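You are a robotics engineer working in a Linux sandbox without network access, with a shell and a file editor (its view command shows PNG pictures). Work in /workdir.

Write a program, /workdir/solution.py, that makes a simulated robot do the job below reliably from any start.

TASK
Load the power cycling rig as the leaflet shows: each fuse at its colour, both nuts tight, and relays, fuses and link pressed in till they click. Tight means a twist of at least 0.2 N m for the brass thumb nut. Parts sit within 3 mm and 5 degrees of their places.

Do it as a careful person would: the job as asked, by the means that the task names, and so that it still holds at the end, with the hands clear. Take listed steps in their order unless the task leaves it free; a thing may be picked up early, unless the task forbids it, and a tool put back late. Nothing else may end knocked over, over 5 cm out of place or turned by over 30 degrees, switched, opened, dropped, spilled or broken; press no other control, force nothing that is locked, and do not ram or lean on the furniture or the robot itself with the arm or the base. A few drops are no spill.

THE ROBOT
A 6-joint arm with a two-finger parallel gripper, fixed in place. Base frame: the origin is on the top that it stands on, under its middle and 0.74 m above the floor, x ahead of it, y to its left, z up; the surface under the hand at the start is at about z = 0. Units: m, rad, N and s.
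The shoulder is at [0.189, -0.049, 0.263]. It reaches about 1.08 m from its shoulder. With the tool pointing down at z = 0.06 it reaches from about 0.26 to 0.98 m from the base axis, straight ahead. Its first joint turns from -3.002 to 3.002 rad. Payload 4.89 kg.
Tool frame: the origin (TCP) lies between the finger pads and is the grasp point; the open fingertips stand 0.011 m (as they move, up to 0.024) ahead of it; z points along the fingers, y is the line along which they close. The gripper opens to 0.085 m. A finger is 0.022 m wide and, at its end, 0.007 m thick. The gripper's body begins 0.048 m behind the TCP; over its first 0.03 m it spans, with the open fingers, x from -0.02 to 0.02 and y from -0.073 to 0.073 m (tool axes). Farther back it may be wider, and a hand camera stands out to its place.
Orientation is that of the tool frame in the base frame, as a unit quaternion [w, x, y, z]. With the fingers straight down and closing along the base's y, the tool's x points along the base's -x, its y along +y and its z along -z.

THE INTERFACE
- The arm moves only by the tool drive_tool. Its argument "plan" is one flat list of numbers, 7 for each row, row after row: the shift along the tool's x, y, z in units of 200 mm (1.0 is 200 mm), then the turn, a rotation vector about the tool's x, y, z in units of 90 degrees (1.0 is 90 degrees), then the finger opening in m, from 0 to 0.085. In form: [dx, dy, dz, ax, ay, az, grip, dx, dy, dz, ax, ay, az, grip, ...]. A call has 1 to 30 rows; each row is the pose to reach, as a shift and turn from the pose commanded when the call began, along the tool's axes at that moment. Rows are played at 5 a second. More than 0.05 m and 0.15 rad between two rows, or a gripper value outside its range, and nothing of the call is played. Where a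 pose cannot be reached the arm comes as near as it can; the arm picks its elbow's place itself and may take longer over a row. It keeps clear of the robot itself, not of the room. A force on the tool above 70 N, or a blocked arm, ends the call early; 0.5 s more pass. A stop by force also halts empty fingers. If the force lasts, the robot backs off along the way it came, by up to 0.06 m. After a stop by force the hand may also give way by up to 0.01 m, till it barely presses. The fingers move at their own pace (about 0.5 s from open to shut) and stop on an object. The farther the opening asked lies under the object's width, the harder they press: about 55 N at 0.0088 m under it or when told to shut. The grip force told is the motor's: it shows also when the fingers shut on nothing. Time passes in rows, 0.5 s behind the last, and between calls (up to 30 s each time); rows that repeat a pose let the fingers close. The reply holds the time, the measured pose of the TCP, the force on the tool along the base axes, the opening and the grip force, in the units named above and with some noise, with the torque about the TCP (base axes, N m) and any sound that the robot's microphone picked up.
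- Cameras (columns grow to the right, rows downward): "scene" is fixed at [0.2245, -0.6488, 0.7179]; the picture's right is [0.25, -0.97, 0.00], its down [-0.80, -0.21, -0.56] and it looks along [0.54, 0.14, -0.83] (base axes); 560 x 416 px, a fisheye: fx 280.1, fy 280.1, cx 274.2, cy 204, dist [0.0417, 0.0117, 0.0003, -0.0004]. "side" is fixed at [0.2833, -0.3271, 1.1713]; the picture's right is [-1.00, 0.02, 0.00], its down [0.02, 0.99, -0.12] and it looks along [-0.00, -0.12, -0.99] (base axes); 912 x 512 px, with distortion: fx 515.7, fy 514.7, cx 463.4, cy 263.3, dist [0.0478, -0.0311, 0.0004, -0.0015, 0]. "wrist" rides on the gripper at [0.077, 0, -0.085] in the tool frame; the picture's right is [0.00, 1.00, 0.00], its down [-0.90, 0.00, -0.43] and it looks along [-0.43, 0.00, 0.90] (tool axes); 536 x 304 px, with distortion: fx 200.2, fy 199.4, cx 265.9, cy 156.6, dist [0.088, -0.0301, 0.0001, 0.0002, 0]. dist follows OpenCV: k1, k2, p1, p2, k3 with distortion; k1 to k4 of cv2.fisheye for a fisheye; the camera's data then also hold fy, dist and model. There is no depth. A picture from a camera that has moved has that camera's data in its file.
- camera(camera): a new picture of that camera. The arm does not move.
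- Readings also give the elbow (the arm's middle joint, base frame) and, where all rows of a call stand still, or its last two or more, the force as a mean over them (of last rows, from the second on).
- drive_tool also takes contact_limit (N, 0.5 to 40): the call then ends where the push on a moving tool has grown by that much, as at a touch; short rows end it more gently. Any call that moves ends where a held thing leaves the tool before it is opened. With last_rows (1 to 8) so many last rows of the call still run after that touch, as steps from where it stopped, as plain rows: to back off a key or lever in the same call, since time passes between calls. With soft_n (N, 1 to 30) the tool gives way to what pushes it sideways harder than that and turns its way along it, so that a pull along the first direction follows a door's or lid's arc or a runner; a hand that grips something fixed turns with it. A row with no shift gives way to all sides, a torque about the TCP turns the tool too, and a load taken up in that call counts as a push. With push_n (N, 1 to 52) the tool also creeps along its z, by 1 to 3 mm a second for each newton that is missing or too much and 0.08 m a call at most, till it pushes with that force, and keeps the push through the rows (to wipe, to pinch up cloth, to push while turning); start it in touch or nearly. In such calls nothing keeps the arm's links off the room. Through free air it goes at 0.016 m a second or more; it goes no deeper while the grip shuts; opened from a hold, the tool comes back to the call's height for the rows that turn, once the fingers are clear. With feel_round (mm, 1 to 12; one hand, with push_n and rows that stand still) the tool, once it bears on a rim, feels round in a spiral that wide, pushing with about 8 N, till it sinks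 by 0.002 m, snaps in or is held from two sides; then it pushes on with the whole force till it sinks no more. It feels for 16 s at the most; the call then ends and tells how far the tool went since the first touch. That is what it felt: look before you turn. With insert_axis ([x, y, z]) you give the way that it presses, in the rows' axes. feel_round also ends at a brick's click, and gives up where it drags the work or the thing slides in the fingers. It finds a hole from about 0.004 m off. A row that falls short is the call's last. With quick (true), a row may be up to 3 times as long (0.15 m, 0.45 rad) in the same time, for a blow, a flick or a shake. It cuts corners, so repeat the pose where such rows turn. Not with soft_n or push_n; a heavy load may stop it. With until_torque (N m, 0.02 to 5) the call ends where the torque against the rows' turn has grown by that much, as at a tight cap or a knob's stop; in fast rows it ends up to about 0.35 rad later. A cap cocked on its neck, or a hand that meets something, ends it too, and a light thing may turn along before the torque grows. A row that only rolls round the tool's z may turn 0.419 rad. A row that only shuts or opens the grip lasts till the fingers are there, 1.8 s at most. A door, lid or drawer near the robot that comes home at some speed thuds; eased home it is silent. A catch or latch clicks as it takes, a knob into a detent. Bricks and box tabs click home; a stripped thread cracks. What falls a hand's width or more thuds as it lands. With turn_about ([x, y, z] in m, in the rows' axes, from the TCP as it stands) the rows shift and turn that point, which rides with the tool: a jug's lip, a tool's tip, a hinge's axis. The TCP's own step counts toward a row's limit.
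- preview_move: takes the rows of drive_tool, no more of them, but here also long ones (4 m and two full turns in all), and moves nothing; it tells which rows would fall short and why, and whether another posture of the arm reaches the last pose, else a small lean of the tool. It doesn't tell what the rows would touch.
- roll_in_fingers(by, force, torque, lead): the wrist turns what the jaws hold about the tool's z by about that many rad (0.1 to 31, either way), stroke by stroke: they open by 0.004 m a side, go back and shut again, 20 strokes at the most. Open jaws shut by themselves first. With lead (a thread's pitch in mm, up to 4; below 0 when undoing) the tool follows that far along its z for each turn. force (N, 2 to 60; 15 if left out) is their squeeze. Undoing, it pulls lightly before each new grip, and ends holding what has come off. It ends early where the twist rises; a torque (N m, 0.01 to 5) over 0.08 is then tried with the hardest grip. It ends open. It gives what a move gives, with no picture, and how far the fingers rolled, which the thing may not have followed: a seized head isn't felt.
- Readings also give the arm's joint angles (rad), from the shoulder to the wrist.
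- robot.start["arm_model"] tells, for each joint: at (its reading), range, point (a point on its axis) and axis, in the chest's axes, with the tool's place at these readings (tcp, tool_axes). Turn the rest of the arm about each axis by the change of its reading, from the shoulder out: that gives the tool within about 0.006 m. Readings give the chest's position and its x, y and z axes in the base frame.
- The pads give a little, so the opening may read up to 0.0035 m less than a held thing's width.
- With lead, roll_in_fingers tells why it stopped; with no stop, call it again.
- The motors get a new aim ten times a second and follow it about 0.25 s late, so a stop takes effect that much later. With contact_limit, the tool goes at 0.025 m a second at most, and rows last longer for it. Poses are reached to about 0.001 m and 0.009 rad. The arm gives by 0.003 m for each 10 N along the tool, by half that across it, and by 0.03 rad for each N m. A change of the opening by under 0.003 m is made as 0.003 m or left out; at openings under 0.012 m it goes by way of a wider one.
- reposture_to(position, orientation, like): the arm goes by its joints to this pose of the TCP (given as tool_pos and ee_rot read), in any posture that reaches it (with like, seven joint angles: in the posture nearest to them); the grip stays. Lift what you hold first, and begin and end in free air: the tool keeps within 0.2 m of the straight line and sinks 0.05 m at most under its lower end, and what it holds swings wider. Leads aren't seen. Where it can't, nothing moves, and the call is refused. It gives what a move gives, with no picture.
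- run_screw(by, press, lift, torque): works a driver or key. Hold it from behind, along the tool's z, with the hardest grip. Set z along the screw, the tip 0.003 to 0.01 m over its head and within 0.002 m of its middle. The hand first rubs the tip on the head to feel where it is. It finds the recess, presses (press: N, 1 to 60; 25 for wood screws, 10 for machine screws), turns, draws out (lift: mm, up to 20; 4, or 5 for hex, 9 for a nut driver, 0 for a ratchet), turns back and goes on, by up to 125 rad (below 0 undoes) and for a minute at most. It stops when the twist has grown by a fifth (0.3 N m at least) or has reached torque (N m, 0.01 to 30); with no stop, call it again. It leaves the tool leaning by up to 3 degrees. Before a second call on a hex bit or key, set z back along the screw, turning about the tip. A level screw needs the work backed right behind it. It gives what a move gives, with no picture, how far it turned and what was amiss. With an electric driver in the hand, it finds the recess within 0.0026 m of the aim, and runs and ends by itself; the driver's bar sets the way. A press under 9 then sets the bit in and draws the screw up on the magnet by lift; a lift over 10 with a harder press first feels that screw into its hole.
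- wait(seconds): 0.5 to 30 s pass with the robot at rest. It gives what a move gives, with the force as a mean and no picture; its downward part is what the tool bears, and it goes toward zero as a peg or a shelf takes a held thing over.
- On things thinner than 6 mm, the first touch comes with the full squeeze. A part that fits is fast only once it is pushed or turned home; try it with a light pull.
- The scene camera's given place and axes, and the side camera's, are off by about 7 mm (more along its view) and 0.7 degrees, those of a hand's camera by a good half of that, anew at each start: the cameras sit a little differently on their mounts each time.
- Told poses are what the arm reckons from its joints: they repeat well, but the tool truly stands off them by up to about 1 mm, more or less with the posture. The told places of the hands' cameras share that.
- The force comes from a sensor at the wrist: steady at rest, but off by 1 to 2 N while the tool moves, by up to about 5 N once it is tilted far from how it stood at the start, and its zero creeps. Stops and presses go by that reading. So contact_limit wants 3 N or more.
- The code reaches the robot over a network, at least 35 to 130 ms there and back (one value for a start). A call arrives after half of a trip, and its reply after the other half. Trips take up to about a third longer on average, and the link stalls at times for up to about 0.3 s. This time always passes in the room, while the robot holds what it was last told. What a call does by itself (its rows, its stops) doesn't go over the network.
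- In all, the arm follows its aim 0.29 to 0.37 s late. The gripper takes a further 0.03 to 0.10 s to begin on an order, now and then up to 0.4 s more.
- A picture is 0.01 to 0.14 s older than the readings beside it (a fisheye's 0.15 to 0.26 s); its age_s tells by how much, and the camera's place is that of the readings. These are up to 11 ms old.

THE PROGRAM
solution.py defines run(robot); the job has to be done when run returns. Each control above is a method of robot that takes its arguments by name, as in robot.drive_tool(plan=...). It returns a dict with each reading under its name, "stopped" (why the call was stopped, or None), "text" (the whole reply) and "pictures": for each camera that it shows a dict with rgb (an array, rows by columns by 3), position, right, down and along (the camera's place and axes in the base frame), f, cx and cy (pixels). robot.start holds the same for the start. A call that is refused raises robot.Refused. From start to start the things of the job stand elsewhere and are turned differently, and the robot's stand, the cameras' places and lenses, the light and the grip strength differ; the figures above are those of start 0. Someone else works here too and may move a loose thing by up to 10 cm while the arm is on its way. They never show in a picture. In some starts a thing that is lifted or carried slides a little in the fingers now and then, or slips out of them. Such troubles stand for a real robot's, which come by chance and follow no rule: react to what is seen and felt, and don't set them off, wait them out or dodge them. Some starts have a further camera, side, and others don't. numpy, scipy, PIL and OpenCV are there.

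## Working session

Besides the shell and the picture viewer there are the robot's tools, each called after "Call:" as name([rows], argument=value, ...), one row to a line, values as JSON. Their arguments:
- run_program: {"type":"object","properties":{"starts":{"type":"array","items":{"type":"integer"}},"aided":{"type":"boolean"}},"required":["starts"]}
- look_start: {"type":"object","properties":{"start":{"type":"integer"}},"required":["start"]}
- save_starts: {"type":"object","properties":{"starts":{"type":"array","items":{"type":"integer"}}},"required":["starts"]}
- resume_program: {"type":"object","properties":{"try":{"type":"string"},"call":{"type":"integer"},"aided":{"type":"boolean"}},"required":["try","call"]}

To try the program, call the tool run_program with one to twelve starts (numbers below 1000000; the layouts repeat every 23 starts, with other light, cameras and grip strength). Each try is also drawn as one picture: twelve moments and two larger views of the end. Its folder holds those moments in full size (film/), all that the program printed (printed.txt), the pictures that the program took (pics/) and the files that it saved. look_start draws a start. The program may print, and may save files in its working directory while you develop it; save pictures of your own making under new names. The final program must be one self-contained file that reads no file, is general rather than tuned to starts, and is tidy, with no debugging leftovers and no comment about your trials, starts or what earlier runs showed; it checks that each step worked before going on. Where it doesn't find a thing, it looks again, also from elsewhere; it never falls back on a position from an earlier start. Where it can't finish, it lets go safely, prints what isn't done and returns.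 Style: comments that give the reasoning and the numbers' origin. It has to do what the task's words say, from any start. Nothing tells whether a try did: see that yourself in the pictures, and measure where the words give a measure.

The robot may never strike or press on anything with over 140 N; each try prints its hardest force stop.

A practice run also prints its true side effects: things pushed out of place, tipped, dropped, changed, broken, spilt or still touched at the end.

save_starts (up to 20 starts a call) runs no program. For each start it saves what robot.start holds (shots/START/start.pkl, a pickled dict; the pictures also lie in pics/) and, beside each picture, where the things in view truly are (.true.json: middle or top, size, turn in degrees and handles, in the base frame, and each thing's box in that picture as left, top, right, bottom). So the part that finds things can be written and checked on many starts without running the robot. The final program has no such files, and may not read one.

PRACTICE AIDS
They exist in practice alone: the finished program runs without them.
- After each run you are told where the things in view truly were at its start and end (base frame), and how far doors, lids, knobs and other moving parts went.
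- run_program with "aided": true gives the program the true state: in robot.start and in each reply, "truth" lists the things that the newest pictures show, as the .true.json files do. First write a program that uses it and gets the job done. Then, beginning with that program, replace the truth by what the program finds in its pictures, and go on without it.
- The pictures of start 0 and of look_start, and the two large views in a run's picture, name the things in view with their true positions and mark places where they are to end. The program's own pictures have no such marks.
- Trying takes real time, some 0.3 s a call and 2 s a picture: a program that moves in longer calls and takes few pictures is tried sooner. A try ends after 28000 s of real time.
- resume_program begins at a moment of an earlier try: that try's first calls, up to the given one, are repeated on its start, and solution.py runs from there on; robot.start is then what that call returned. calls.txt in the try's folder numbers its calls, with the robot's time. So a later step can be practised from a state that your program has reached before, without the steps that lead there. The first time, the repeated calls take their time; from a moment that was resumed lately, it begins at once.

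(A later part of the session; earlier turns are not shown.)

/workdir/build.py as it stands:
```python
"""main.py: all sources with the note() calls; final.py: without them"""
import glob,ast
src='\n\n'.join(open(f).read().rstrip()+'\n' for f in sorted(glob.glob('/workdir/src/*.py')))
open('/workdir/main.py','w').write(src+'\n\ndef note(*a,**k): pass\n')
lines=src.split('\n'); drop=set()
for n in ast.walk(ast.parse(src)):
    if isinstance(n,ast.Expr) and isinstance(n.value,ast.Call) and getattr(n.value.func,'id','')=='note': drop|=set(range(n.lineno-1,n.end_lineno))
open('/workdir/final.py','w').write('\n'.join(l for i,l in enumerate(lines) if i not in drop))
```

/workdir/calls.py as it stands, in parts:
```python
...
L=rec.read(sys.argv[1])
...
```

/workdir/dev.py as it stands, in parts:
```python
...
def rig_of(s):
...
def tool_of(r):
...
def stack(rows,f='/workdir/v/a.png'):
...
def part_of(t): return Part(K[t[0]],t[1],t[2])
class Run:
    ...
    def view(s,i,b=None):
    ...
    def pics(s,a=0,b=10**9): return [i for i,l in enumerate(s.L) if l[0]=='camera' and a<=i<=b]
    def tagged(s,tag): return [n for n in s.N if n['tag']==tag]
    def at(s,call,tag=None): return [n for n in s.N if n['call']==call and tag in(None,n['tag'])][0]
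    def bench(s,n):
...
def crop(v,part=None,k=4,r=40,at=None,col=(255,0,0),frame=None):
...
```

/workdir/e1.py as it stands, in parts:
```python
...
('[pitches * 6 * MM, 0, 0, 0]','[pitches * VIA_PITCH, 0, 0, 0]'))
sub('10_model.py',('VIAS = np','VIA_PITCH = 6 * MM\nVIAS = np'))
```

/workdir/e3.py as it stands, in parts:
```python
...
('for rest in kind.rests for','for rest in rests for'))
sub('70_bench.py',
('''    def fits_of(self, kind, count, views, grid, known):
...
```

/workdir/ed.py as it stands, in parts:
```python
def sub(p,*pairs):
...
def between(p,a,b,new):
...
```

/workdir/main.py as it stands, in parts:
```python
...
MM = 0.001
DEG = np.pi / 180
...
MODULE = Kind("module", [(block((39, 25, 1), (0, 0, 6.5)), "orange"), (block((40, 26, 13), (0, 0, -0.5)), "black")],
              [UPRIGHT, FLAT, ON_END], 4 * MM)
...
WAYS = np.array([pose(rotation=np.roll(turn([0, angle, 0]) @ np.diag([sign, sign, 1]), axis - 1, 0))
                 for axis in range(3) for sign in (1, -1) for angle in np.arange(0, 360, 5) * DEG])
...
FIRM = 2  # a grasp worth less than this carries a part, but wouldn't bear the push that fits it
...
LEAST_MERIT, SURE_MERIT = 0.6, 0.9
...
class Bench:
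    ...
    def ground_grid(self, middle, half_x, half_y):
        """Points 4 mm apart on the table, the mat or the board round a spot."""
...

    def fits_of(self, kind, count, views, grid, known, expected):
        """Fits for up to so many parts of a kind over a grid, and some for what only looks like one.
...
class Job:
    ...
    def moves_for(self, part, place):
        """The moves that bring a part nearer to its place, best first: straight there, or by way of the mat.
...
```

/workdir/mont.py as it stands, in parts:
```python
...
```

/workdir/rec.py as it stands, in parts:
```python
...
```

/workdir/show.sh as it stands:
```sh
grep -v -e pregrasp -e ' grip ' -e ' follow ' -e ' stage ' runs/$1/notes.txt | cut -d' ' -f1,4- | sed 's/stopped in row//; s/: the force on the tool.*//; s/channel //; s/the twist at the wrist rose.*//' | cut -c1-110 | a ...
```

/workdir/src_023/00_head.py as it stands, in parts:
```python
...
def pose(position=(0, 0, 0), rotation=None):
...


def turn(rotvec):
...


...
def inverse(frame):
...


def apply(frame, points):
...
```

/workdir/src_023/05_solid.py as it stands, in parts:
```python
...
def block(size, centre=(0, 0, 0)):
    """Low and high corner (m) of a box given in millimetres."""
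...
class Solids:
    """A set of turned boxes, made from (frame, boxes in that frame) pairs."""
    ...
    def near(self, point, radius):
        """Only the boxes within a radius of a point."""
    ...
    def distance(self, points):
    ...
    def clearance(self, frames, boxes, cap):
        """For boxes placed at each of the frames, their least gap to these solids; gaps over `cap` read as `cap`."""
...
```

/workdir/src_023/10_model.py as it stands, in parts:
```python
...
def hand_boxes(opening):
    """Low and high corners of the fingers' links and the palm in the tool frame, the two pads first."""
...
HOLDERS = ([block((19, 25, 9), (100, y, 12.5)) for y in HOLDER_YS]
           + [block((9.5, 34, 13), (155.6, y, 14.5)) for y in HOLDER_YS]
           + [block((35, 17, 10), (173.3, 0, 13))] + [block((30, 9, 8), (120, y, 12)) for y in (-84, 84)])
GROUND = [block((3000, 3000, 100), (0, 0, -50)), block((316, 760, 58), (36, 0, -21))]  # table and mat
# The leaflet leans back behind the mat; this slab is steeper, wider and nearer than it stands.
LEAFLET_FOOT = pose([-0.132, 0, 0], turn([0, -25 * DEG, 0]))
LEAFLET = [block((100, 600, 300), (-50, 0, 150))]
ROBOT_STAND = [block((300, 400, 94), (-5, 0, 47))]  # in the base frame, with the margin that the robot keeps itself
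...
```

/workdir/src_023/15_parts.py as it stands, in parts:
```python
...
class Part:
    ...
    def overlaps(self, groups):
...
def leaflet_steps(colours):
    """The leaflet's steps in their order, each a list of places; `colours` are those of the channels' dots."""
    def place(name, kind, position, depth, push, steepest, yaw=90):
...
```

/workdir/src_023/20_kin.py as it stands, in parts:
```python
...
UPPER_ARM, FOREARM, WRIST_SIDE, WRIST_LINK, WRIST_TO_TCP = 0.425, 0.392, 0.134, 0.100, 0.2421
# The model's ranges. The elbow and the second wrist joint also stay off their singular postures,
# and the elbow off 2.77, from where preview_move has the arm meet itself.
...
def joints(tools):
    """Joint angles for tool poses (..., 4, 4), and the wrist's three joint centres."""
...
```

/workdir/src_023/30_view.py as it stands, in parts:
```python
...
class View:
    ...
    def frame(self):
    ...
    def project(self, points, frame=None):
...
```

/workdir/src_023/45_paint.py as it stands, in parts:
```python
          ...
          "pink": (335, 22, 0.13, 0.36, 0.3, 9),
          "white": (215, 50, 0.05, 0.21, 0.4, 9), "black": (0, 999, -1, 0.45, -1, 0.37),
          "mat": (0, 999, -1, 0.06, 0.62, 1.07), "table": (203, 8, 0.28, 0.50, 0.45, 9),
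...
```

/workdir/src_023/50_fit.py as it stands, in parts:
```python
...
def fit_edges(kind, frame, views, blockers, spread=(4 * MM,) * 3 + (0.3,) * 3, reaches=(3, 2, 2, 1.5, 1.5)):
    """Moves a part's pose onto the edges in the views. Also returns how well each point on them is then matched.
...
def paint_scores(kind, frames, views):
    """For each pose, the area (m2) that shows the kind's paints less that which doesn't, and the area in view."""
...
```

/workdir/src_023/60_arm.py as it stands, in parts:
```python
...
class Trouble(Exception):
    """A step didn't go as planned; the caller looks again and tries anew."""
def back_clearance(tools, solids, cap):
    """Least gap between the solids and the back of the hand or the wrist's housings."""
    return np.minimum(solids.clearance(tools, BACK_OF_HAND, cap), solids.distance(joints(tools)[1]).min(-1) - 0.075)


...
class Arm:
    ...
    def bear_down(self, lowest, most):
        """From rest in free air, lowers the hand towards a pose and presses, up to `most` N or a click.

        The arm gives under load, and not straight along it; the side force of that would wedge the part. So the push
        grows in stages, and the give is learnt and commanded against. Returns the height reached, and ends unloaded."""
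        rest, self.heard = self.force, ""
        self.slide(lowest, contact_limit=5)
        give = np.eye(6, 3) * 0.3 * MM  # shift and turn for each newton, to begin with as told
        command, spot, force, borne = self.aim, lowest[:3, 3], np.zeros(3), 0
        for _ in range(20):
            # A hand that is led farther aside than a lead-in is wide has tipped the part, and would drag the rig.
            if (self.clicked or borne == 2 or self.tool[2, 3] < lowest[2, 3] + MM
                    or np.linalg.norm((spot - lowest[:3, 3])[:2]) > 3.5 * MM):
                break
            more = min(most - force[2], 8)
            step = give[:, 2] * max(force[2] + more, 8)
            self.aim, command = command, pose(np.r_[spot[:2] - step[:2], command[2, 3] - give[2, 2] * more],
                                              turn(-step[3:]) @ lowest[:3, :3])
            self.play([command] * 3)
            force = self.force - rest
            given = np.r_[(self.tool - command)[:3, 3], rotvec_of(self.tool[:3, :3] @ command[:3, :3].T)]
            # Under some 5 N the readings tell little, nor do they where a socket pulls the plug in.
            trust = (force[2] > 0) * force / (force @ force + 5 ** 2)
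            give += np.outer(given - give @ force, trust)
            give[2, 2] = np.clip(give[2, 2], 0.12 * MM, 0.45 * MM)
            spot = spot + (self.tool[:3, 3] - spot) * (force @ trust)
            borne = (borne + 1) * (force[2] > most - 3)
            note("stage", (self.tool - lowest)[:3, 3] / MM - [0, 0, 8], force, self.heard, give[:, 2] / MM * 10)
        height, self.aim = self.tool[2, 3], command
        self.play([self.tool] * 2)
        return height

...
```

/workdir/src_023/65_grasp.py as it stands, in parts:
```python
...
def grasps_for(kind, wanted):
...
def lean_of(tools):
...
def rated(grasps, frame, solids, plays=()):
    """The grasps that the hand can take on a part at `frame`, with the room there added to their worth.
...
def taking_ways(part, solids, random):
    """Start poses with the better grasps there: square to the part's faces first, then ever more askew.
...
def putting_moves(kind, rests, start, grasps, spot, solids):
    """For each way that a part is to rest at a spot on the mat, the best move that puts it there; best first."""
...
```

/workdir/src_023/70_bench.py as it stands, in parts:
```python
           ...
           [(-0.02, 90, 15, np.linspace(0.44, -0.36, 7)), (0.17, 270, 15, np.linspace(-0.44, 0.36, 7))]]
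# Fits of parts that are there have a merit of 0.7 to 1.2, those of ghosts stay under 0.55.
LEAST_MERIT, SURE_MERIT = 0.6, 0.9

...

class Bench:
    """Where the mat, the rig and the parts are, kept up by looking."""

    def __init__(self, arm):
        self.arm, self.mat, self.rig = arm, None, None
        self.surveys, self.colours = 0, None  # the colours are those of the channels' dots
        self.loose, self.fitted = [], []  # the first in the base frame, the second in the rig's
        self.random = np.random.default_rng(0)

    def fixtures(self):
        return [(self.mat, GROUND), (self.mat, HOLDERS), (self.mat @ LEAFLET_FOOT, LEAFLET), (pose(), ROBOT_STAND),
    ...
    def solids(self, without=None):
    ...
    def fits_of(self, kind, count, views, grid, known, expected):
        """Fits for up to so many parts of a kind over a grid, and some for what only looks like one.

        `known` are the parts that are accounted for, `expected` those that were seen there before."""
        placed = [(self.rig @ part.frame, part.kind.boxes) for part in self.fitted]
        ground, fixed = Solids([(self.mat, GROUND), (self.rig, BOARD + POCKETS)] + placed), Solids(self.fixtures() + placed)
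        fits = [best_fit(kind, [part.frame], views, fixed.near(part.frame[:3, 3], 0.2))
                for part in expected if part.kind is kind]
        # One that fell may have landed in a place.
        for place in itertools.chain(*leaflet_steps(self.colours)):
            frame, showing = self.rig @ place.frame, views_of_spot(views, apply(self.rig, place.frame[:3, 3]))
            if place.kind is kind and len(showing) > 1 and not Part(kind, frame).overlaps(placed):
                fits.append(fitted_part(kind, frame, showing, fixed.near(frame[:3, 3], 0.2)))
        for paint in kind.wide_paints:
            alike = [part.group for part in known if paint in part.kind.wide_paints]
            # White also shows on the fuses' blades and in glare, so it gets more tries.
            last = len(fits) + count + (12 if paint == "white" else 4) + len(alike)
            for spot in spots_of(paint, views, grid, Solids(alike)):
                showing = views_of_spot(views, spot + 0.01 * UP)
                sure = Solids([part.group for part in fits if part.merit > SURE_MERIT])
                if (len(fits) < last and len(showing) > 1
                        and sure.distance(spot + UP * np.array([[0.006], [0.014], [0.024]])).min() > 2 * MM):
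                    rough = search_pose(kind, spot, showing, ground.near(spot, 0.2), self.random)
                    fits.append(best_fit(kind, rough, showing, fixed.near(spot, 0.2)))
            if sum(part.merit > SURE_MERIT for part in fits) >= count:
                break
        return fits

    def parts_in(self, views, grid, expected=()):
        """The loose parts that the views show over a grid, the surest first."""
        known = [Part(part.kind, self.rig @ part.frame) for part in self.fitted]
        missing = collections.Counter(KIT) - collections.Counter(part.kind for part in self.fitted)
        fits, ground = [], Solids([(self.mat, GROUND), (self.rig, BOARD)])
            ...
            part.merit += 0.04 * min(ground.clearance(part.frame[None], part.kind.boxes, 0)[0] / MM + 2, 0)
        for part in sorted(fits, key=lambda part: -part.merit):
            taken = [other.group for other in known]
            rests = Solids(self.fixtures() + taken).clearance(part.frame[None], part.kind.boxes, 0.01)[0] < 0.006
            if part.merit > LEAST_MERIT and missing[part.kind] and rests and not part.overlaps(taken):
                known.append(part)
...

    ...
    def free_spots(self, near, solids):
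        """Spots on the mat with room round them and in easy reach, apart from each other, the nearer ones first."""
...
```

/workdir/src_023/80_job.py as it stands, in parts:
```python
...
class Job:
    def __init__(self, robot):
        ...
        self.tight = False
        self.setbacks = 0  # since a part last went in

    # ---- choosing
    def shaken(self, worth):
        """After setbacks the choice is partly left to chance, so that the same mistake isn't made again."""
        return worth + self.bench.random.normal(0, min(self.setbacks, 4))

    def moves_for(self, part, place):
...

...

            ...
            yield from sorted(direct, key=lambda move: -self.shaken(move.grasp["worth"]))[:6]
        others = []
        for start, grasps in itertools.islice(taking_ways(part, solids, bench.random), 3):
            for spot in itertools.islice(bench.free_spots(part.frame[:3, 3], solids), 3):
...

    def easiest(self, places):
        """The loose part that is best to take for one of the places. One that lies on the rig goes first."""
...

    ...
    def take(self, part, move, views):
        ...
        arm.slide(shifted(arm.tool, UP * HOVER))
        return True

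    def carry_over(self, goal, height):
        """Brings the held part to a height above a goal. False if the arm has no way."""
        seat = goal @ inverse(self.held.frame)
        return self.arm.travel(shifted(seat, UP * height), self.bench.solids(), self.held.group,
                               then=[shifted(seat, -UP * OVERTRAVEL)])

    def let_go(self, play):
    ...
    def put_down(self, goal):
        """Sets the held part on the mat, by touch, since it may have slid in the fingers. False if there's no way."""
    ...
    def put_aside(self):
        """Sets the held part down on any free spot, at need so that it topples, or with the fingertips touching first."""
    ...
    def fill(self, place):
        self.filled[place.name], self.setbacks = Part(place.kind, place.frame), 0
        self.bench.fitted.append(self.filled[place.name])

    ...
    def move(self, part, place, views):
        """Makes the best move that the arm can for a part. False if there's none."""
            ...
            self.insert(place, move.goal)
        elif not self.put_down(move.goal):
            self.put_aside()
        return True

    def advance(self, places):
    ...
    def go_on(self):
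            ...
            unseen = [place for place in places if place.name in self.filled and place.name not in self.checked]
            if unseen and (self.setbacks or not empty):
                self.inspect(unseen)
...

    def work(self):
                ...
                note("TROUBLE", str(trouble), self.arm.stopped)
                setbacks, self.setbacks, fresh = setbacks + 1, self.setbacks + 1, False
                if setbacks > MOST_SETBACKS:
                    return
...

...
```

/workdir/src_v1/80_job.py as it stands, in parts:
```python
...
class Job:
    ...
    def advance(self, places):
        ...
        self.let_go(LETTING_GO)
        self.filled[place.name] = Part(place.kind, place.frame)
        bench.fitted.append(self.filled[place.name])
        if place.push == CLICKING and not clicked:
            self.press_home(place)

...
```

```bash
cd /workdir && bash show.sh 023_start66 1100 1500 | cut -c1-230; echo; bash show.sh 023_start63 820 1200 | cut -c1-250 | grep -v inspect; grep -c . runs/023_start63/notes.txt
```

```text
 | 1107 move 3's relay 13.6 39.9 50 | 1110 hover 0.625 [-0.7 0.0 -0.5] [0.0 -0.6 -0.0] | 1119 pressed -0.0929 snap
1131 close relay 1.01 [56.5 341.6 16.2] 89.6 | 1139 move None 19.6 10.5 10
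1154 close relay 0.96 [23.6 224.4 16.2] 90.1 | 1163 move 4's relay 17.9 30.1 60 | 1166 hover 0.827 [-0.1 0.0 -0.1] [0.0 0.5 -0.0] | 1173 pressed 0.629 snap
1185 inspect 3's relay 1.12 [0.1 0.2 -0.2] 0.408
1185 inspect 4's relay 1.1 [0.1 0.4 0.1] 1.4
1194 close green fuse 1.11 [214.5 226.0 6.5] 71.2 | 1202 move 4's green fuse 15.9 36.2 35 | 1205 hover 0.654 [-0.5 0.0 -0.3] [0.0 0.0 -0.0] | 1213 pressed -0.107 snap
1224 close yellow fuse 1.18 [127.3 190.3 12.6] 90.3 | 1232 move 2's yellow fuse 13.1 25.3 65 | 1235 hover 0.658 [-0.1 0.1 -0.1] [-0.0 0.0 -0.0] | 1238 pressed 2.5 snap
1249 close orange fuse 1.16 [204.0 282.3 9.1] 88.8 | 1257 move 1's orange fuse 10.9 29.8 65 | 1260 hover 0.591 [-0.0 -0.0 -0.0] [-0.0 0.0 0.1] | 1269 pressed -0.128 snap
1280 close red fuse 1.12 [137.8 398.6 8.7] 86.1 | 1288 move None 19.2 12.5 5
1303 close red fuse 1.25 [23.8 224.7 12.7] 90.7 | 1312 move 3's red fuse 11.7 25.7 65
1314 TROUBLE there is no part in the fingers  6: the held thing left the tool; the commanded pose is now the m
1372 survey 2 18
1382 inspect 1's orange fuse 1.13 [-0.2 0.7 -0.6] 0.409
1382 inspect 2's yellow fuse 1.1 [-0.1 0.3 4.7] 0.65
1382 inspect 4's green fuse 1.01 [-0.0 0.6 -0.6] 0.746
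1392 inspect 2's yellow fuse 1.11 [-0.2 -0.3 4.4] 0.553
1392 TROUBLE 2's yellow fuse isn't in its place 
1438 survey 3 17
1447 close yellow fuse 1.11 [50.1 -28.1 54.5] 0.878 | 1455 move 2's yellow fuse 25.2 15 15 | 1458 hover 0.459 [-0.1 0.0 -0.1] [-0.0 0.6 0.0] | 1464 pressed 0.299 snap


833 close yellow fuse 0.953 [213.8 112.1 4.1] 90.2 | 841 move 2's yellow fuse 11.4 25.4 65 | 844 hover 0.445 [-0.2 0.1 -0.2] [0.1 0.0 -0.1] | 851 pressed 0.5 snap
862 close green fuse 0.982 [189.2 271.0 11.9] 90.5 | 870 move 4's green fuse 11.4 40.5 50 | 873 hover 0.755 [-0.6 0.1 -0.4] [0.0 1.1 -0.0] | 880 pressed 0.62 snap
891 close red fuse 1.04 [123.6 349.2 12.2] 91.3 | 899 move None 13.3 1.5 0
914 close red fuse 0.986 [39.5 194.8 11.8] 91.4 | 922 move 3's red fuse 9.88 26.4 65 | 925 hover 0.528 [-0.4 0.1 -0.3] [-0.0 -0.0 -0.0] | 932 pressed -0.0305 snap
952 close link 1 [187.2 -34.8 15.7] 89.9 | 961 move None 18.1 1.66 5
975 close link 1.05 [161.3 -149.0 15.5] 90.1 | 984 move the link 9.03 35.1 55 | 993 hover 0.776 [-2.5 -0.0 1.4] [0.0 -0.0 -0.1] | 1005 pressed -3.81 
1006 TROUBLE the link doesn't go in 
1068 survey 1 19
1077 close link 0.912 [53.9 185.7 16.4] 80.7 | 1085 move the link 16.6 45.7 35 | 1089 hover 0.38 [0.1 -0.0 0.1] [-0.0 -0.0 0.0] | 1099 pressed 0.701 snap
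339
```

```bash
cd /workdir && awk '$1>=1232 && $1<=1242' runs/023_start66/notes.txt | cut -c1-150; python3 calls.py 023_start66 1235 1241 | cut -c1-220; echo; grep -h -B1 "pressed.*snap" runs/023_start{60,61,63,64,69,71,74}/notes.txt | grep stage | cut -d' ' -f5-11 | awk '{printf "%s %s |", $3, $6} END{print ""}'; bash show.sh 023_start71 | grep -e survey -e TROUBLE -e "close relay" | cut -c1-200; bash show.sh 023_start64 | grep -B1 -A3 -e TROUBLE | cut -c1-200
```

```text
1232 t1931 r6509 move channel 2's yellow fuse 13.1 25.3 65
1235 t1934 r6520 follow [-0.2 -0.1 0.0]
1235 t1934 r6520 hover 0.658 [-0.1 0.1 -0.1] [-0.0 0.0 -0.0]
1238 t1938 r6542 pressed 2.5 snap
1235 camera 
1236 drive 2 g0 t1935 [319.2, -567.6, 81.7] [-2, 0, 1] w28.8 58  
1237 drive 2 g0 conta t1937 [319.1, -567.8, 66.3] [-1, -2, -8] w28.8 58 stopped in row 2: the force on the tool changed by as much as was aske snap
1238 drive 2 g0 t1938 [319.3, -567.6, 68.9] [-1, 0, -3] w28.8 59  
1239 drive 2 g35 t1939 [319.4, -567.5, 68.8] [-2, -1, 1] w35.6 0  
1240 drive 4 g35 t1941 [319.0, -567.3, 114.1] [-1, -1, -1] w35.6 0  
1241 preview_move 

-0.3] 19.7] |-0.3] 18.3] |0.2] 16.2] |0.3] 12.0] |0.7] 8.5] |-0.4] 14.2] |-0.3] 12.0] |0.2] 11.8] |-0.4] 38.5] |-0.0] 36.0] |-0.1] 38.0] |-0.0] 25.9] |-0.1] 16.2] |-0.8] 18.7] |1.0] 9.4] |0.2] 15.4] |0.0] 10.6] |1.8] 24.4] |0.6] 24.5] |-0.5] 24.2] |1.2] 19.9] |0.1] 18.4] |0.5] 14.0] |0.6] 13.6] |-0.0] 12.6] |0.7] 40.5] |-0.1] 19.9] |0.3] 14.3] |0.2] 20.7] |-0.3] 23.1] |-0.1] 13.4] |0.7] 8.8] |0.9] 9.0] |0.7] 16.2] |0.3] 28.5] |0.0] 33.7] |0.5] 19.1] |0.4] 24.7] |0.1] 10.1] |0.1] 14.2] |-0.0] 14.7] |0.0] 8.8] |-0.6] 7.6] |2.1] 24.6] |0.8] 19.4] |0.9] 27.2] |-0.3] 21.4] |-0.3] 12.4] |-1.5] 10.9] |0.7] 10.3] |1.8] 9.8] |-0.1] 23.2] |4.9] 32.5] |0.3] 29.4] |-0.1] 20.5] |0.3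] 20.6] |0.7] 12.6] |0.9] 10.6] |0.4] 8.7] |1.1] 18.8] |-3.1] 26.2] |
50 survey 19 0
466 close relay 0.772 [18.3 349.6 16.1] 89.3 | 474 move None 18.3 20.7 20
489 close relay 0.88 [39.9 180.6 15.4] 89.4 | 497 move 1's relay 17.7 24.4 65 | 500 hover 0.45 [1.0 0.0 0.7] [-0.0 0.0 0.0] | 508 pressed 2.11 snap
519 close relay 0.674 [42.8 249.9 15.6] 88.7 | 527 move None 19.7 16.3 15
542 close relay 0.85 [39.4 193.3 15.9] 90.1 | 551 move 2's relay 17.7 25.1 65 | 554 hover 0.514 [0.0 0.0 0.0] [-0.0 0.0 0.0] | 562 pressed 0.836 snap
573 close relay 0.759 [42.9 317.2 15.7] 87.5 | 582 move None 19 17.5 15
596 close relay 0.714 [39.2 194.4 15.5] 87.1 | 605 move 3's relay 17.8 22.1 65 | 608 hover 0.486 [-0.1 0.0 -0.1] [0.0 0.5 -0.0] | 618 pressed 0.898 snap
620 TROUBLE no part was found for 4's relay 
676 survey 6 14
694 close relay 0.61 [99.8 176.9 25.3] 0.46 | 702 move 4's relay 25.7 0.46 0 | 705 hover 0.671 [-0.4 -0.0 -0.3] [0.0 0.6 -0.0] | 713 pressed -0.323 snap
937 TROUBLE there is no part in the fingers  11: the held thing left the tool; the commanded pose is now the m
985 survey 1 19
718 close red fuse 1.13 [179.5 320.5 12.7] 89.5
724 TROUBLE the fingers met something beside the red fuse  2
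781 survey 2 18
790 inspect 1's orange fuse 1.05 [-0.1 0.3 -0.2] 0.724
790 inspect 2's yellow fuse 1.07 [-0.3 0.2 -0.1] 0.919
```

```bash
cd /workdir && cat > t56.py <<'E'
from dev import *
R=Run('023_start71'); print(R.cam.white)
rows=[]
for c in (694,519):
    n=R.at(c,'close'); b=R.bench(n); p=part_of(n['keep'][0]); V=[R.view(c,b) for _,c in n['keep'][1]]
    S=b.solids(); near=Solids(b.fixtures()).near(p.frame[:3,3],0.2)
    fr,m=fit_edges(p.kind,p.frame,V,near); sc,ar=paint_scores(p.kind,fr[None],V)[:,0]; print(c,m.mean(),len(m),sc/ar)
    r=[crop(v,p,k=3,r=40) for v in V]
    for v in V:
        w=v.rgb; v.rgb=np.repeat(((v.maps['white'].astype(np.float32)+1)*127)[...,None],3,2); r.append(crop(v,p,k=3,r=40)); v.rgb=w
        u=v.project(apply(p.frame,p.kind.middle)).round().astype(int); print(v.rgb[u[1],u[0]], v.rgb[u[1],min(u[0]+45,535)])
    rows.append(r)
stack(rows)
E
python3 t56.py
```

```text
[240.7979 239.0128 218.224 ]
694 0.569241604965407 270 0.1968710936172288
[244.4142 250.2892 241.6343] [201.7267 199.6017 178.5691]
[225.5984 232.6864 225.6335] [244.3235 243.865  221.0397]
[254.0207 255.     252.0658] [51.7706 57.3168 53.3834]
519 0.5100819538533607 315 0.34300332770334324
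[255. 255. 255.] [253.2735 249.2761 227.7454]
[255. 255. 255.] [121.1051 125.6648 114.9902]
[250.0209 253.6961 248.763 ] [233.7034 232.9747 210.0871]
```

View /workdir/v/a.png

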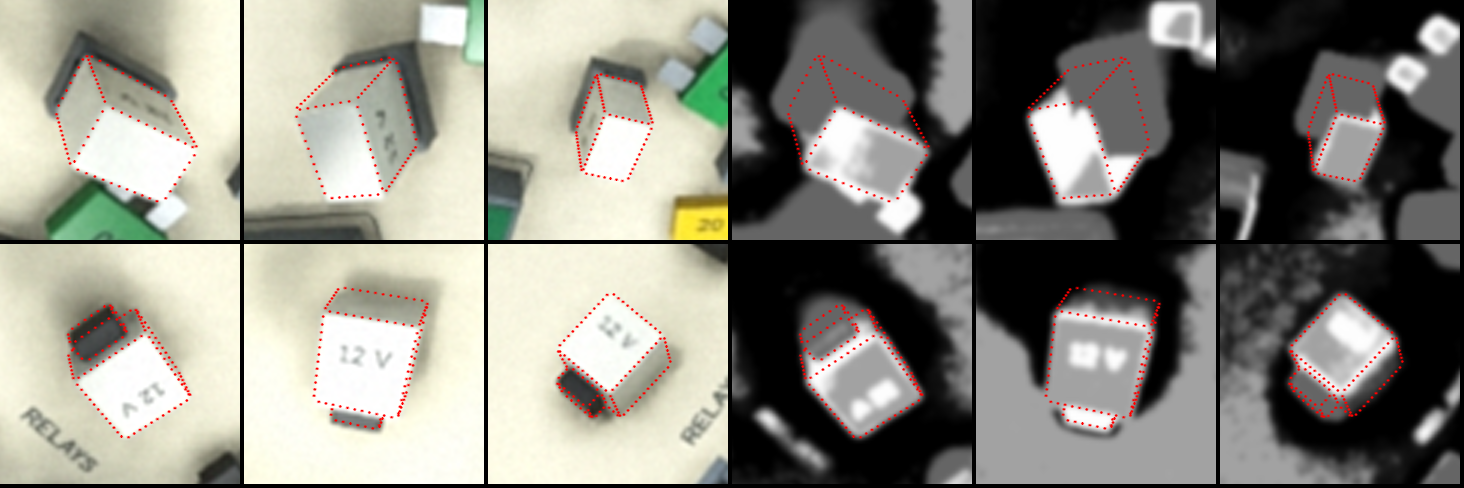

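```bash
cd /workdir && python3 calls.py 023_start64 719 725 | cut -c1-200; cat > t59.py <<'E'
from dev import *
R=Run('023_start64'); n=R.at(718,'close'); b=R.bench(n); p=part_of(n['keep'][0])
T=tool_of(R.L[724][2]); w=R.L[724][2]['opening']; S=b.solids(); S=Solids([g for g in S.groups if not np.allclose(g[0],p.frame)])
print('tool in rig',(inverse(b.rig)@T).round(3),w, 'part in tool',(inverse(T)@p.frame).round(3))
print('clear',[(k,round(Solids([g]).clearance(T[None],hand_boxes(w),0.02)[0]/MM,1)) for k,g in enumerate(S.groups[:5])], 'part',Solids([p.group]).clearance(T[None],hand_boxes(w),0.02)/MM)
print(R.L[724][2]['ft_force'],R.L[724][2]['wrist_torque'])
n2=[x for x in R.tagged('close') if x['args'][0]=='red fuse']; print([(x['call'],x['args'][2]) for x in n2])
stack([[crop(R.view(c),p,k=4,r=45) for c in [c for _,c in n['keep'][1]]+R.pics(719,725)]])
E
python3 t59.py
```

```text
719 preview_move 
720 drive 7 g41 quick t1247 [424.5, -119.4, 79.5] [0, -1, 0] w41.1 0  
721 preview_move 
722 camera 
723 drive 3 g41 t1249 [424.7, -119.4, 56.6] [0, 0, 0] w41.1 0  
724 drive 2 g41 conta t1250 [424.5, -119.8, 43.3] [0, -1, 1] w41.1 0 stopped in row 2: the force on the tool changed by as much as was aske 
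725 drive 5 g41 t1252 [424.9, -119.4, 113.3] [0, 0, -1] w41.1 0  
tool in rig [[ 0.975 -0.221 -0.012  0.178]
 [-0.22  -0.975  0.015  0.32 ]
 [-0.015 -0.012 -1.     0.044]
 [ 0.     0.     0.     1.   ]] 0.0411 part in tool [[ 0.001 -0.007 -1.     0.002]
 [ 1.    -0.004  0.001 -0.   ]
 [-0.004 -1.     0.007  0.031]
 [ 0.     0.     0.     1.   ]]
clear [(0, np.float64(12.5)), (1, np.float64(2.0)), (2, np.float64(20.0)), (3, np.float64(20.0)), (4, np.float64(20.0))] part [5.528]
[-0.2, -0.6, 1.0] [0.02, -0.02, 0.0]
[(718, array([179.5072, 320.5199,  12.7184])), (799, array([179.8261, 320.6291,  12.7035])), (821, array([159.2352, 120.3809,  12.5181]))]
```

View /workdir/v/a.png

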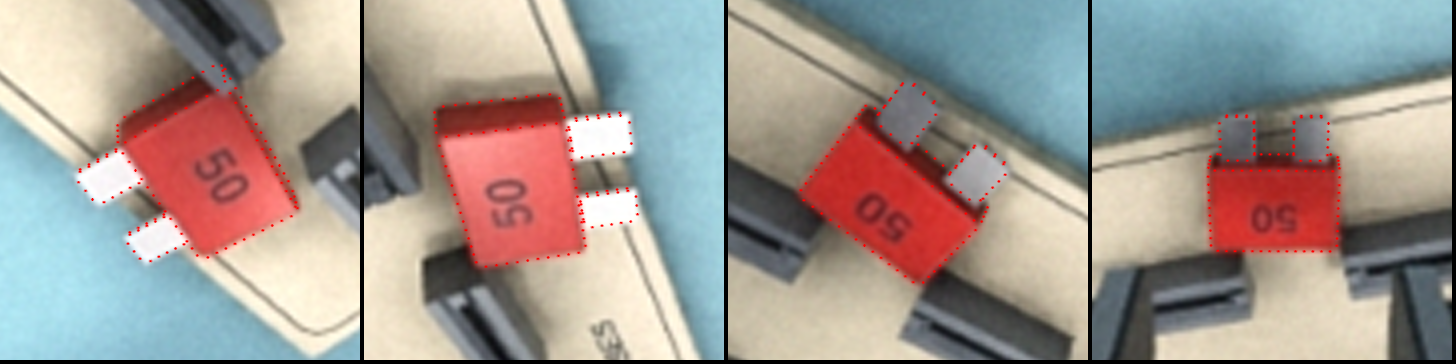

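```bash
cd /workdir && cat > e4.py <<'E'
from ed import *
sub('10_model',
 ("block((9.5, 34, 13), (155.6, y, 14.5))","block((11, 34, 13), (155.6, y, 14.5))"),
 ("""# The leaflet leans back behind the mat; this slab is steeper, wider and nearer than it stands.
LEAFLET_FOOT = pose([-0.132, 0, 0], turn([0, -25 * DEG, 0]))
LEAFLET = [block((100, 600, 300), (-50, 0, 150))]""",
  """# The leaflet, an A3 board, leans back by 30 degrees behind the mat. This slab holds it wherever it stands there.
LEAFLET_FOOT = pose([-0.132, 0, 0], turn([0, -29 * DEG, 0]))
LEAFLET = [block((100, 600, 300), (-50, 0, 150))]"""))
sub('60_arm',
 ("solids.distance(joints(tools)[1]).min(-1) - 0.075)","solids.distance(joints(tools)[1]).min(-1) - WRIST_RADIUS)"),
 ("""        \"\"\"From rest in free air, lowers the hand towards a pose and presses, up to `most` N or a click.
""","""        \"\"\"From rest in free air, lowers the hand towards a pose and presses, up to `most` N; after a click, 20.
"""),
 ("""            if (self.clicked or borne == 2 or self.tool[2, 3] < lowest[2, 3] + MM
                    or np.linalg.norm((spot - lowest[:3, 3])[:2]) > 3.5 * MM):
                break
""","""            led_aside = np.linalg.norm((spot - lowest[:3, 3])[:2]) > 3.5 * MM
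            if borne == 2 or led_aside or self.tool[2, 3] < lowest[2, 3] + MM:
                break
"""),
 ("""            borne = (borne + 1) * (force[2] > most - 3)
""","""            most = min(most, 20) if self.clicked else most  # the click may come some way above the seat
            borne = (borne + 1) * (force[2] > most - 3)
"""))
sub('20_kin',
 ("""# The model's ranges.""","""WRIST_RADIUS = 0.07  # the wrist's housings keep within this of their joints' centres
# The model's ranges."""))
sub('45_paint',('"black": (0, 999, -1, 0.45, -1, 0.37)','"black": (0, 999, -1, 0.45, -1, 0.42)'))
sub('70_bench',
 ("""# Fits of parts that are there have a merit of 0.7 to 1.2, those of ghosts stay under 0.55.
""","""# Fits of parts that are there have a merit of 0.7 to 1.2, or 0.6 if overexposed; those of ghosts stay under 0.55.
"""),
 ("""        self.random = np.random.default_rng(0)
""","""        self.random = np.random.default_rng(0)
        self.setbacks = 0  # since a part last went in; the more there are, the more is tried
"""),
 ("""            if sum(part.merit > SURE_MERIT for part in fits) >= count:
                break
""","""            if len(set_apart([part for part in fits if part.merit > SURE_MERIT], placed)) >= count:
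                break
"""),
 ("""class Bench:
""","""def set_apart(parts, taken):
    \"\"\"The parts that overlap neither what is taken nor an earlier one of them.\"\"\"
    kept = []
    for part in parts:
        if not part.overlaps(taken + [other.group for other in kept]):
            kept.append(part)
    return kept


class Bench:
"""),
 ("""            if part.merit > LEAST_MERIT and missing""","""            if part.merit > least_merit and missing"""),
 ("""        for part in sorted(fits, key=lambda part: -part.merit):
            taken""","""        least_merit = LEAST_MERIT - 0.03 * min(self.setbacks, 4)
        for part in sorted(fits, key=lambda part: -part.merit):
            taken"""))
sub('80_job',
 ("""        self.setbacks = 0  # since a part last went in
""","""        self.moves_aside = 0  # since a part last went in, or a setback
"""),
 ("min(self.setbacks, 4))","min(self.bench.setbacks, 4))"),
 ("self.filled[place.name], self.setbacks = Part(place.kind, place.frame), 0\n",
  "self.filled[place.name] = Part(place.kind, place.frame)\n        self.bench.setbacks = self.moves_aside = 0\n"),
 ("if unseen and (self.setbacks or not empty)","if unseen and (self.bench.setbacks or not empty)"),
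 ("setbacks, self.setbacks, fresh = setbacks + 1, self.setbacks + 1, False\n",
  "setbacks, self.moves_aside, fresh = setbacks + 1, 0, False\n                self.bench.setbacks += 1\n"),
 ("""        elif not self.put_down(move.goal):
            self.put_aside()
        return True
""","""            return True
        if not self.put_down(move.goal):
            self.put_aside()
        self.moves_aside += 1
        if self.moves_aside > 4:
            raise Trouble(f"moving the {part.kind.name} about doesn't help")
        return True
"""))
between('80_job',"        others = []\n        for start, grasps in itertools.islice(taking_ways","    def easiest",
'''        kind, ways = part.kind, taking_ways(part, solids, bench.random)
        spots = list(itertools.islice(bench.free_spots(part.frame[:3, 3], solids), 3))
        while some_ways := list(itertools.islice(ways, 3)):
            others = []
            for (start, grasps), spot in itertools.product(some_ways, spots):
                moves = putting_moves(kind, kind.rests, start, grasps, spot, solids)
                yield from itertools.islice(filter(helpful, moves), 2)
                # What lies upside down needs two quarter turns.
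                yield from [move for move in moves if move.goal[2, 2] > part.frame[2, 2] + 0.7][:1]
                # What leans may have to be set down leaning, to settle by itself.
                others += moves[:1] or putting_moves(kind, [start[:3, :3]], start, grasps, spot, solids)[:1]
            yield from others  # in the open it can be taken in more ways

''')
E
cat ed.py; PYTHONPATH=/workdir python3 e4.py && python3 build.py && sed -n '/def moves_for/,/def easiest/p' src/80_job.py
```

```text
def sub(p,*pairs):
    p='/workdir/src/'+p; s=open(p).read()
    for a,b in pairs:
        assert a in s,(p,a)
        s=s.replace(a,b)
    open(p,'w').write(s)
def between(p,a,b,new):
    p='/workdir/src/'+p; s=open(p).read(); i=s.index(a); j=s.index(b,i) if b else len(s)
    open(p,'w').write(s[:i]+new+s[j:])Traceback (most recent call last):
  File "/workdir/e4.py", line 2, in <module>
    sub('10_model',
    ~~~^^^^^^^^^^^^
     ("block((9.5, 34, 13), (155.6, y, 14.5))","block((11, 34, 13), (155.6, y, 14.5))"),
     ^^^^^^^^^^^^^^^^^^^^^^^^^^^^^^^^^^^^^^^^^^^^^^^^^^^^^^^^^^^^^^^^^^^^^^^^^^^^^^^^^^^
    ...<4 lines>...
    LEAFLET_FOOT = pose([-0.132, 0, 0], turn([0, -29 * DEG, 0]))
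    ^^^^^^^^^^^^^^^^^^^^^^^^^^^^^^^^^^^^^^^^^^^^^^^^^^^^^^^^^^^^
    LEAFLET = [block((100, 600, 300), (-50, 0, 150))]"""))
    ^^^^^^^^^^^^^^^^^^^^^^^^^^^^^^^^^^^^^^^^^^^^^^^^^^^^^^
  File "/workdir/ed.py", line 2, in sub
    p='/workdir/src/'+p; s=open(p).read()
                           ~~~~^^^
FileNotFoundError: [Errno 2] No such file or directory: '/workdir/src/10_model'
```

```bash
cd /workdir && export OMP_NUM_THREADS=1 OPENBLAS_NUM_THREADS=1; sed -i "s#p='/workdir/src/'+p;#p='/workdir/src/'+p+('' if p.endswith('.py') else '.py');#" ed.py && PYTHONPATH=/workdir python3 e4.py && python3 build.py && cat > t60.py <<'E'
from dev import *
# how many ways of the hand suit each place, for each layout's rig
def job(s):
    class A: pass
    b=Bench(A()); b.mat=b.rig=rig_of(s); out='%2d %s'%(s,b.rig[:2,3].round(2))
    for step in leaflet_steps(['orange','yellow','red','green']):
        out+=' |'
        for pl in step:
            S=b.solids(); ways=set(); best=-9
            for k,goal in enumerate(b.rig@pl.frame@pl.kind.twins):
                there=goal@WAYS
                g=grasps_for(pl.kind,(lean_of(there)<pl.steepest)&(np.abs(there[:,2,1])<0.1)&(there[:,2,0]>-0.12))
                g=rated(g[g['worth']>FIRM],goal,S); ways|={(k,w) for w in g['way']}
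            out+=' %d'%len(ways); b.fitted.append(Part(pl.kind,pl.frame))
    return out
if __name__=='__main__':
    import multiprocessing as mp
    seen={}
    for s in range(23): seen.setdefault(tuple(rig_of(s)[:2,3].round(2)),s)
    with mp.Pool(2) as p: print('\n'.join(p.map(job,[seen[k] for k in sorted(seen)],1)))
E
time python3 t60.py
```

```text
10 [ 0.19 -0.54] | 10 10 10 10 | 30 30 30 32 | 28 | 6 6 | 60 66 68 70 | 78 78 76 92 | 74
15 [ 0.19 -0.49] | 10 10 10 16 | 30 30 30 36 | 28 | 6 8 | 60 66 70 70 | 78 78 90 96 | 74
20 [ 0.24 -0.54] | 10 10 10 10 | 30 30 30 30 | 28 | 6 6 | 60 66 80 82 | 98 106 104 98 | 94
 2 [ 0.24 -0.49] | 10 10 10 10 | 30 30 30 30 | 28 | 6 6 | 60 78 88 84 | 100 106 98 96 | 94
 0 [ 0.24 -0.44] | 10 10 10 10 | 30 30 30 30 | 28 | 6 6 | 68 86 90 84 | 100 100 96 96 | 88
 7 [ 0.24 -0.39] | 10 10 10 10 | 30 30 30 30 | 28 | 6 6 | 80 88 88 80 | 100 98 96 96 | 78
 6 [ 0.29 -0.54] | 10 10 10 14 | 30 30 30 36 | 28 | 6 8 | 82 86 88 82 | 96 106 102 102 | 94
 3 [ 0.29 -0.49] | 10 10 14 20 | 30 30 36 40 | 48 | 6 8 | 80 86 88 82 | 100 102 102 98 | 94
 9 [ 0.29 -0.44] | 10 14 18 20 | 30 36 40 40 | 56 | 6 8 | 80 86 88 82 | 98 100 98 98 | 94
 4 [ 0.29 -0.39] | 12 18 20 20 | 36 40 40 40 | 56 | 6 8 | 80 86 88 82 | 98 98 98 98 | 92
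 1 [ 0.34 -0.54] | 20 20 20 20 | 38 38 38 38 | 56 | 8 8 | 80 86 88 80 | 92 100 102 102 | 96
13 [ 0.39 -0.39] | 18 18 18 18 | 38 38 38 36 | 56 | 8 8 | 78 84 86 80 | 98 98 98 100 | 98
real	2m32.995s
user	4m16.493s
sys	0m38.858s
```

```bash
cd /workdir && export OMP_NUM_THREADS=1 OPENBLAS_NUM_THREADS=1; cat > t61.py <<'E'
from dev import *
import main
def job_of(R,n):
    j=Job.__new__(Job); j.bench=R.bench(n); j.bench.colours=['orange','yellow','red','green']; return j
R=Run('023_start62'); n=R.at(762,'close'); j=job_of(R,n); b=j.bench
p=[p for p in b.loose if p.kind.name=='orange fuse'][0]; pl=leaflet_steps(b.colours)[5][0]; t0=time.time()
for m in itertools.islice(j.moves_for(p,pl),4): print(round(time.time()-t0),m.place,m.grasp['worth'],m.grasp['width'],lean_of(m.start@m.grasp['tool'])/DEG,lean_of(m.goal@m.grasp['tool'])/DEG,(inverse(b.rig)@m.goal).round(3)[:3].tolist())
R=Run('023_start65'); P=np.array([0.211,-0.756,0.015])
for n in R.tagged('survey')[-4:]:
    b=job_of(R,n).bench; V=[R.view(c,b) for _,c in n['keep']]; grid=b.ground_grid(apply(b.mat,[0.07,0,0]),0.32,0.64)
    F=b.fits_of(MODULE,1,V,grid,[Part(p.kind,b.rig@p.frame) for p in b.fitted],())
    print(n['call'],[(round(float(f.merit),2),int(np.linalg.norm(f.frame[:3,3]-P)/MM),round(float(f.frame[2,2]),1)) for f in sorted(F,key=lambda f:-f.merit)[:7]],flush=True)
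E
python3 t61.py
```

```text
2 None 15.763545776506367 0.032 7.3477058509556334 7.3477058509556334 [[-0.842, -0.539, -0.015, 0.159], [-0.013, -0.007, 1.0, 0.12], [-0.54, 0.842, -0.001, 0.02]]
2 None 15.763545776506367 0.032 7.3477058509556334 7.3477058509556334 [[-0.842, -0.539, -0.015, 0.145], [-0.013, -0.007, 1.0, -0.15], [-0.54, 0.842, -0.001, 0.02]]
2 None 15.763545776506367 0.032 7.3477058509556334 7.3477058509556334 [[-0.842, -0.539, -0.015, 0.115], [-0.013, -0.007, 1.0, 0.03], [-0.54, 0.842, -0.001, 0.02]]
2 None 15.644905467653995 0.032 8.47584476254545 8.47584476254545 [[-0.852, -0.523, 0.012, 0.159], [0.016, -0.002, 1.0, 0.12], [-0.523, 0.852, 0.009, 0.019]]
782 [(1.14, 248, 1.0), (1.12, 1, -1.0), (1.07, 247, 1.0), (0.99, 193, 1.0), (0.94, 141, 1.0), (0.5, 639, -1.0), (0.47, 681, -0.6)]
828 [(1.14, 0, -1.0), (0.99, 193, 1.0), (0.94, 247, 1.0), (0.92, 194, 1.0), (0.91, 247, 1.0), (0.9, 247, 1.0), (0.8, 141, 1.0)]
883 [(1.15, 1, -1.0), (1.08, 247, 1.0), (1.02, 192, 1.0), (1.02, 247, 1.0), (0.9, 141, 1.0), (0.5, 632, -1.0), (0.47, 681, -0.5)]
929 [(1.1, 139, 1.0), (1.1, 0, -1.0), (1.05, 139, 1.0), (0.99, 247, 1.0), (0.94, 247, 1.0), (0.85, 194, 1.0), (0.64, 888, -0.4)]
```

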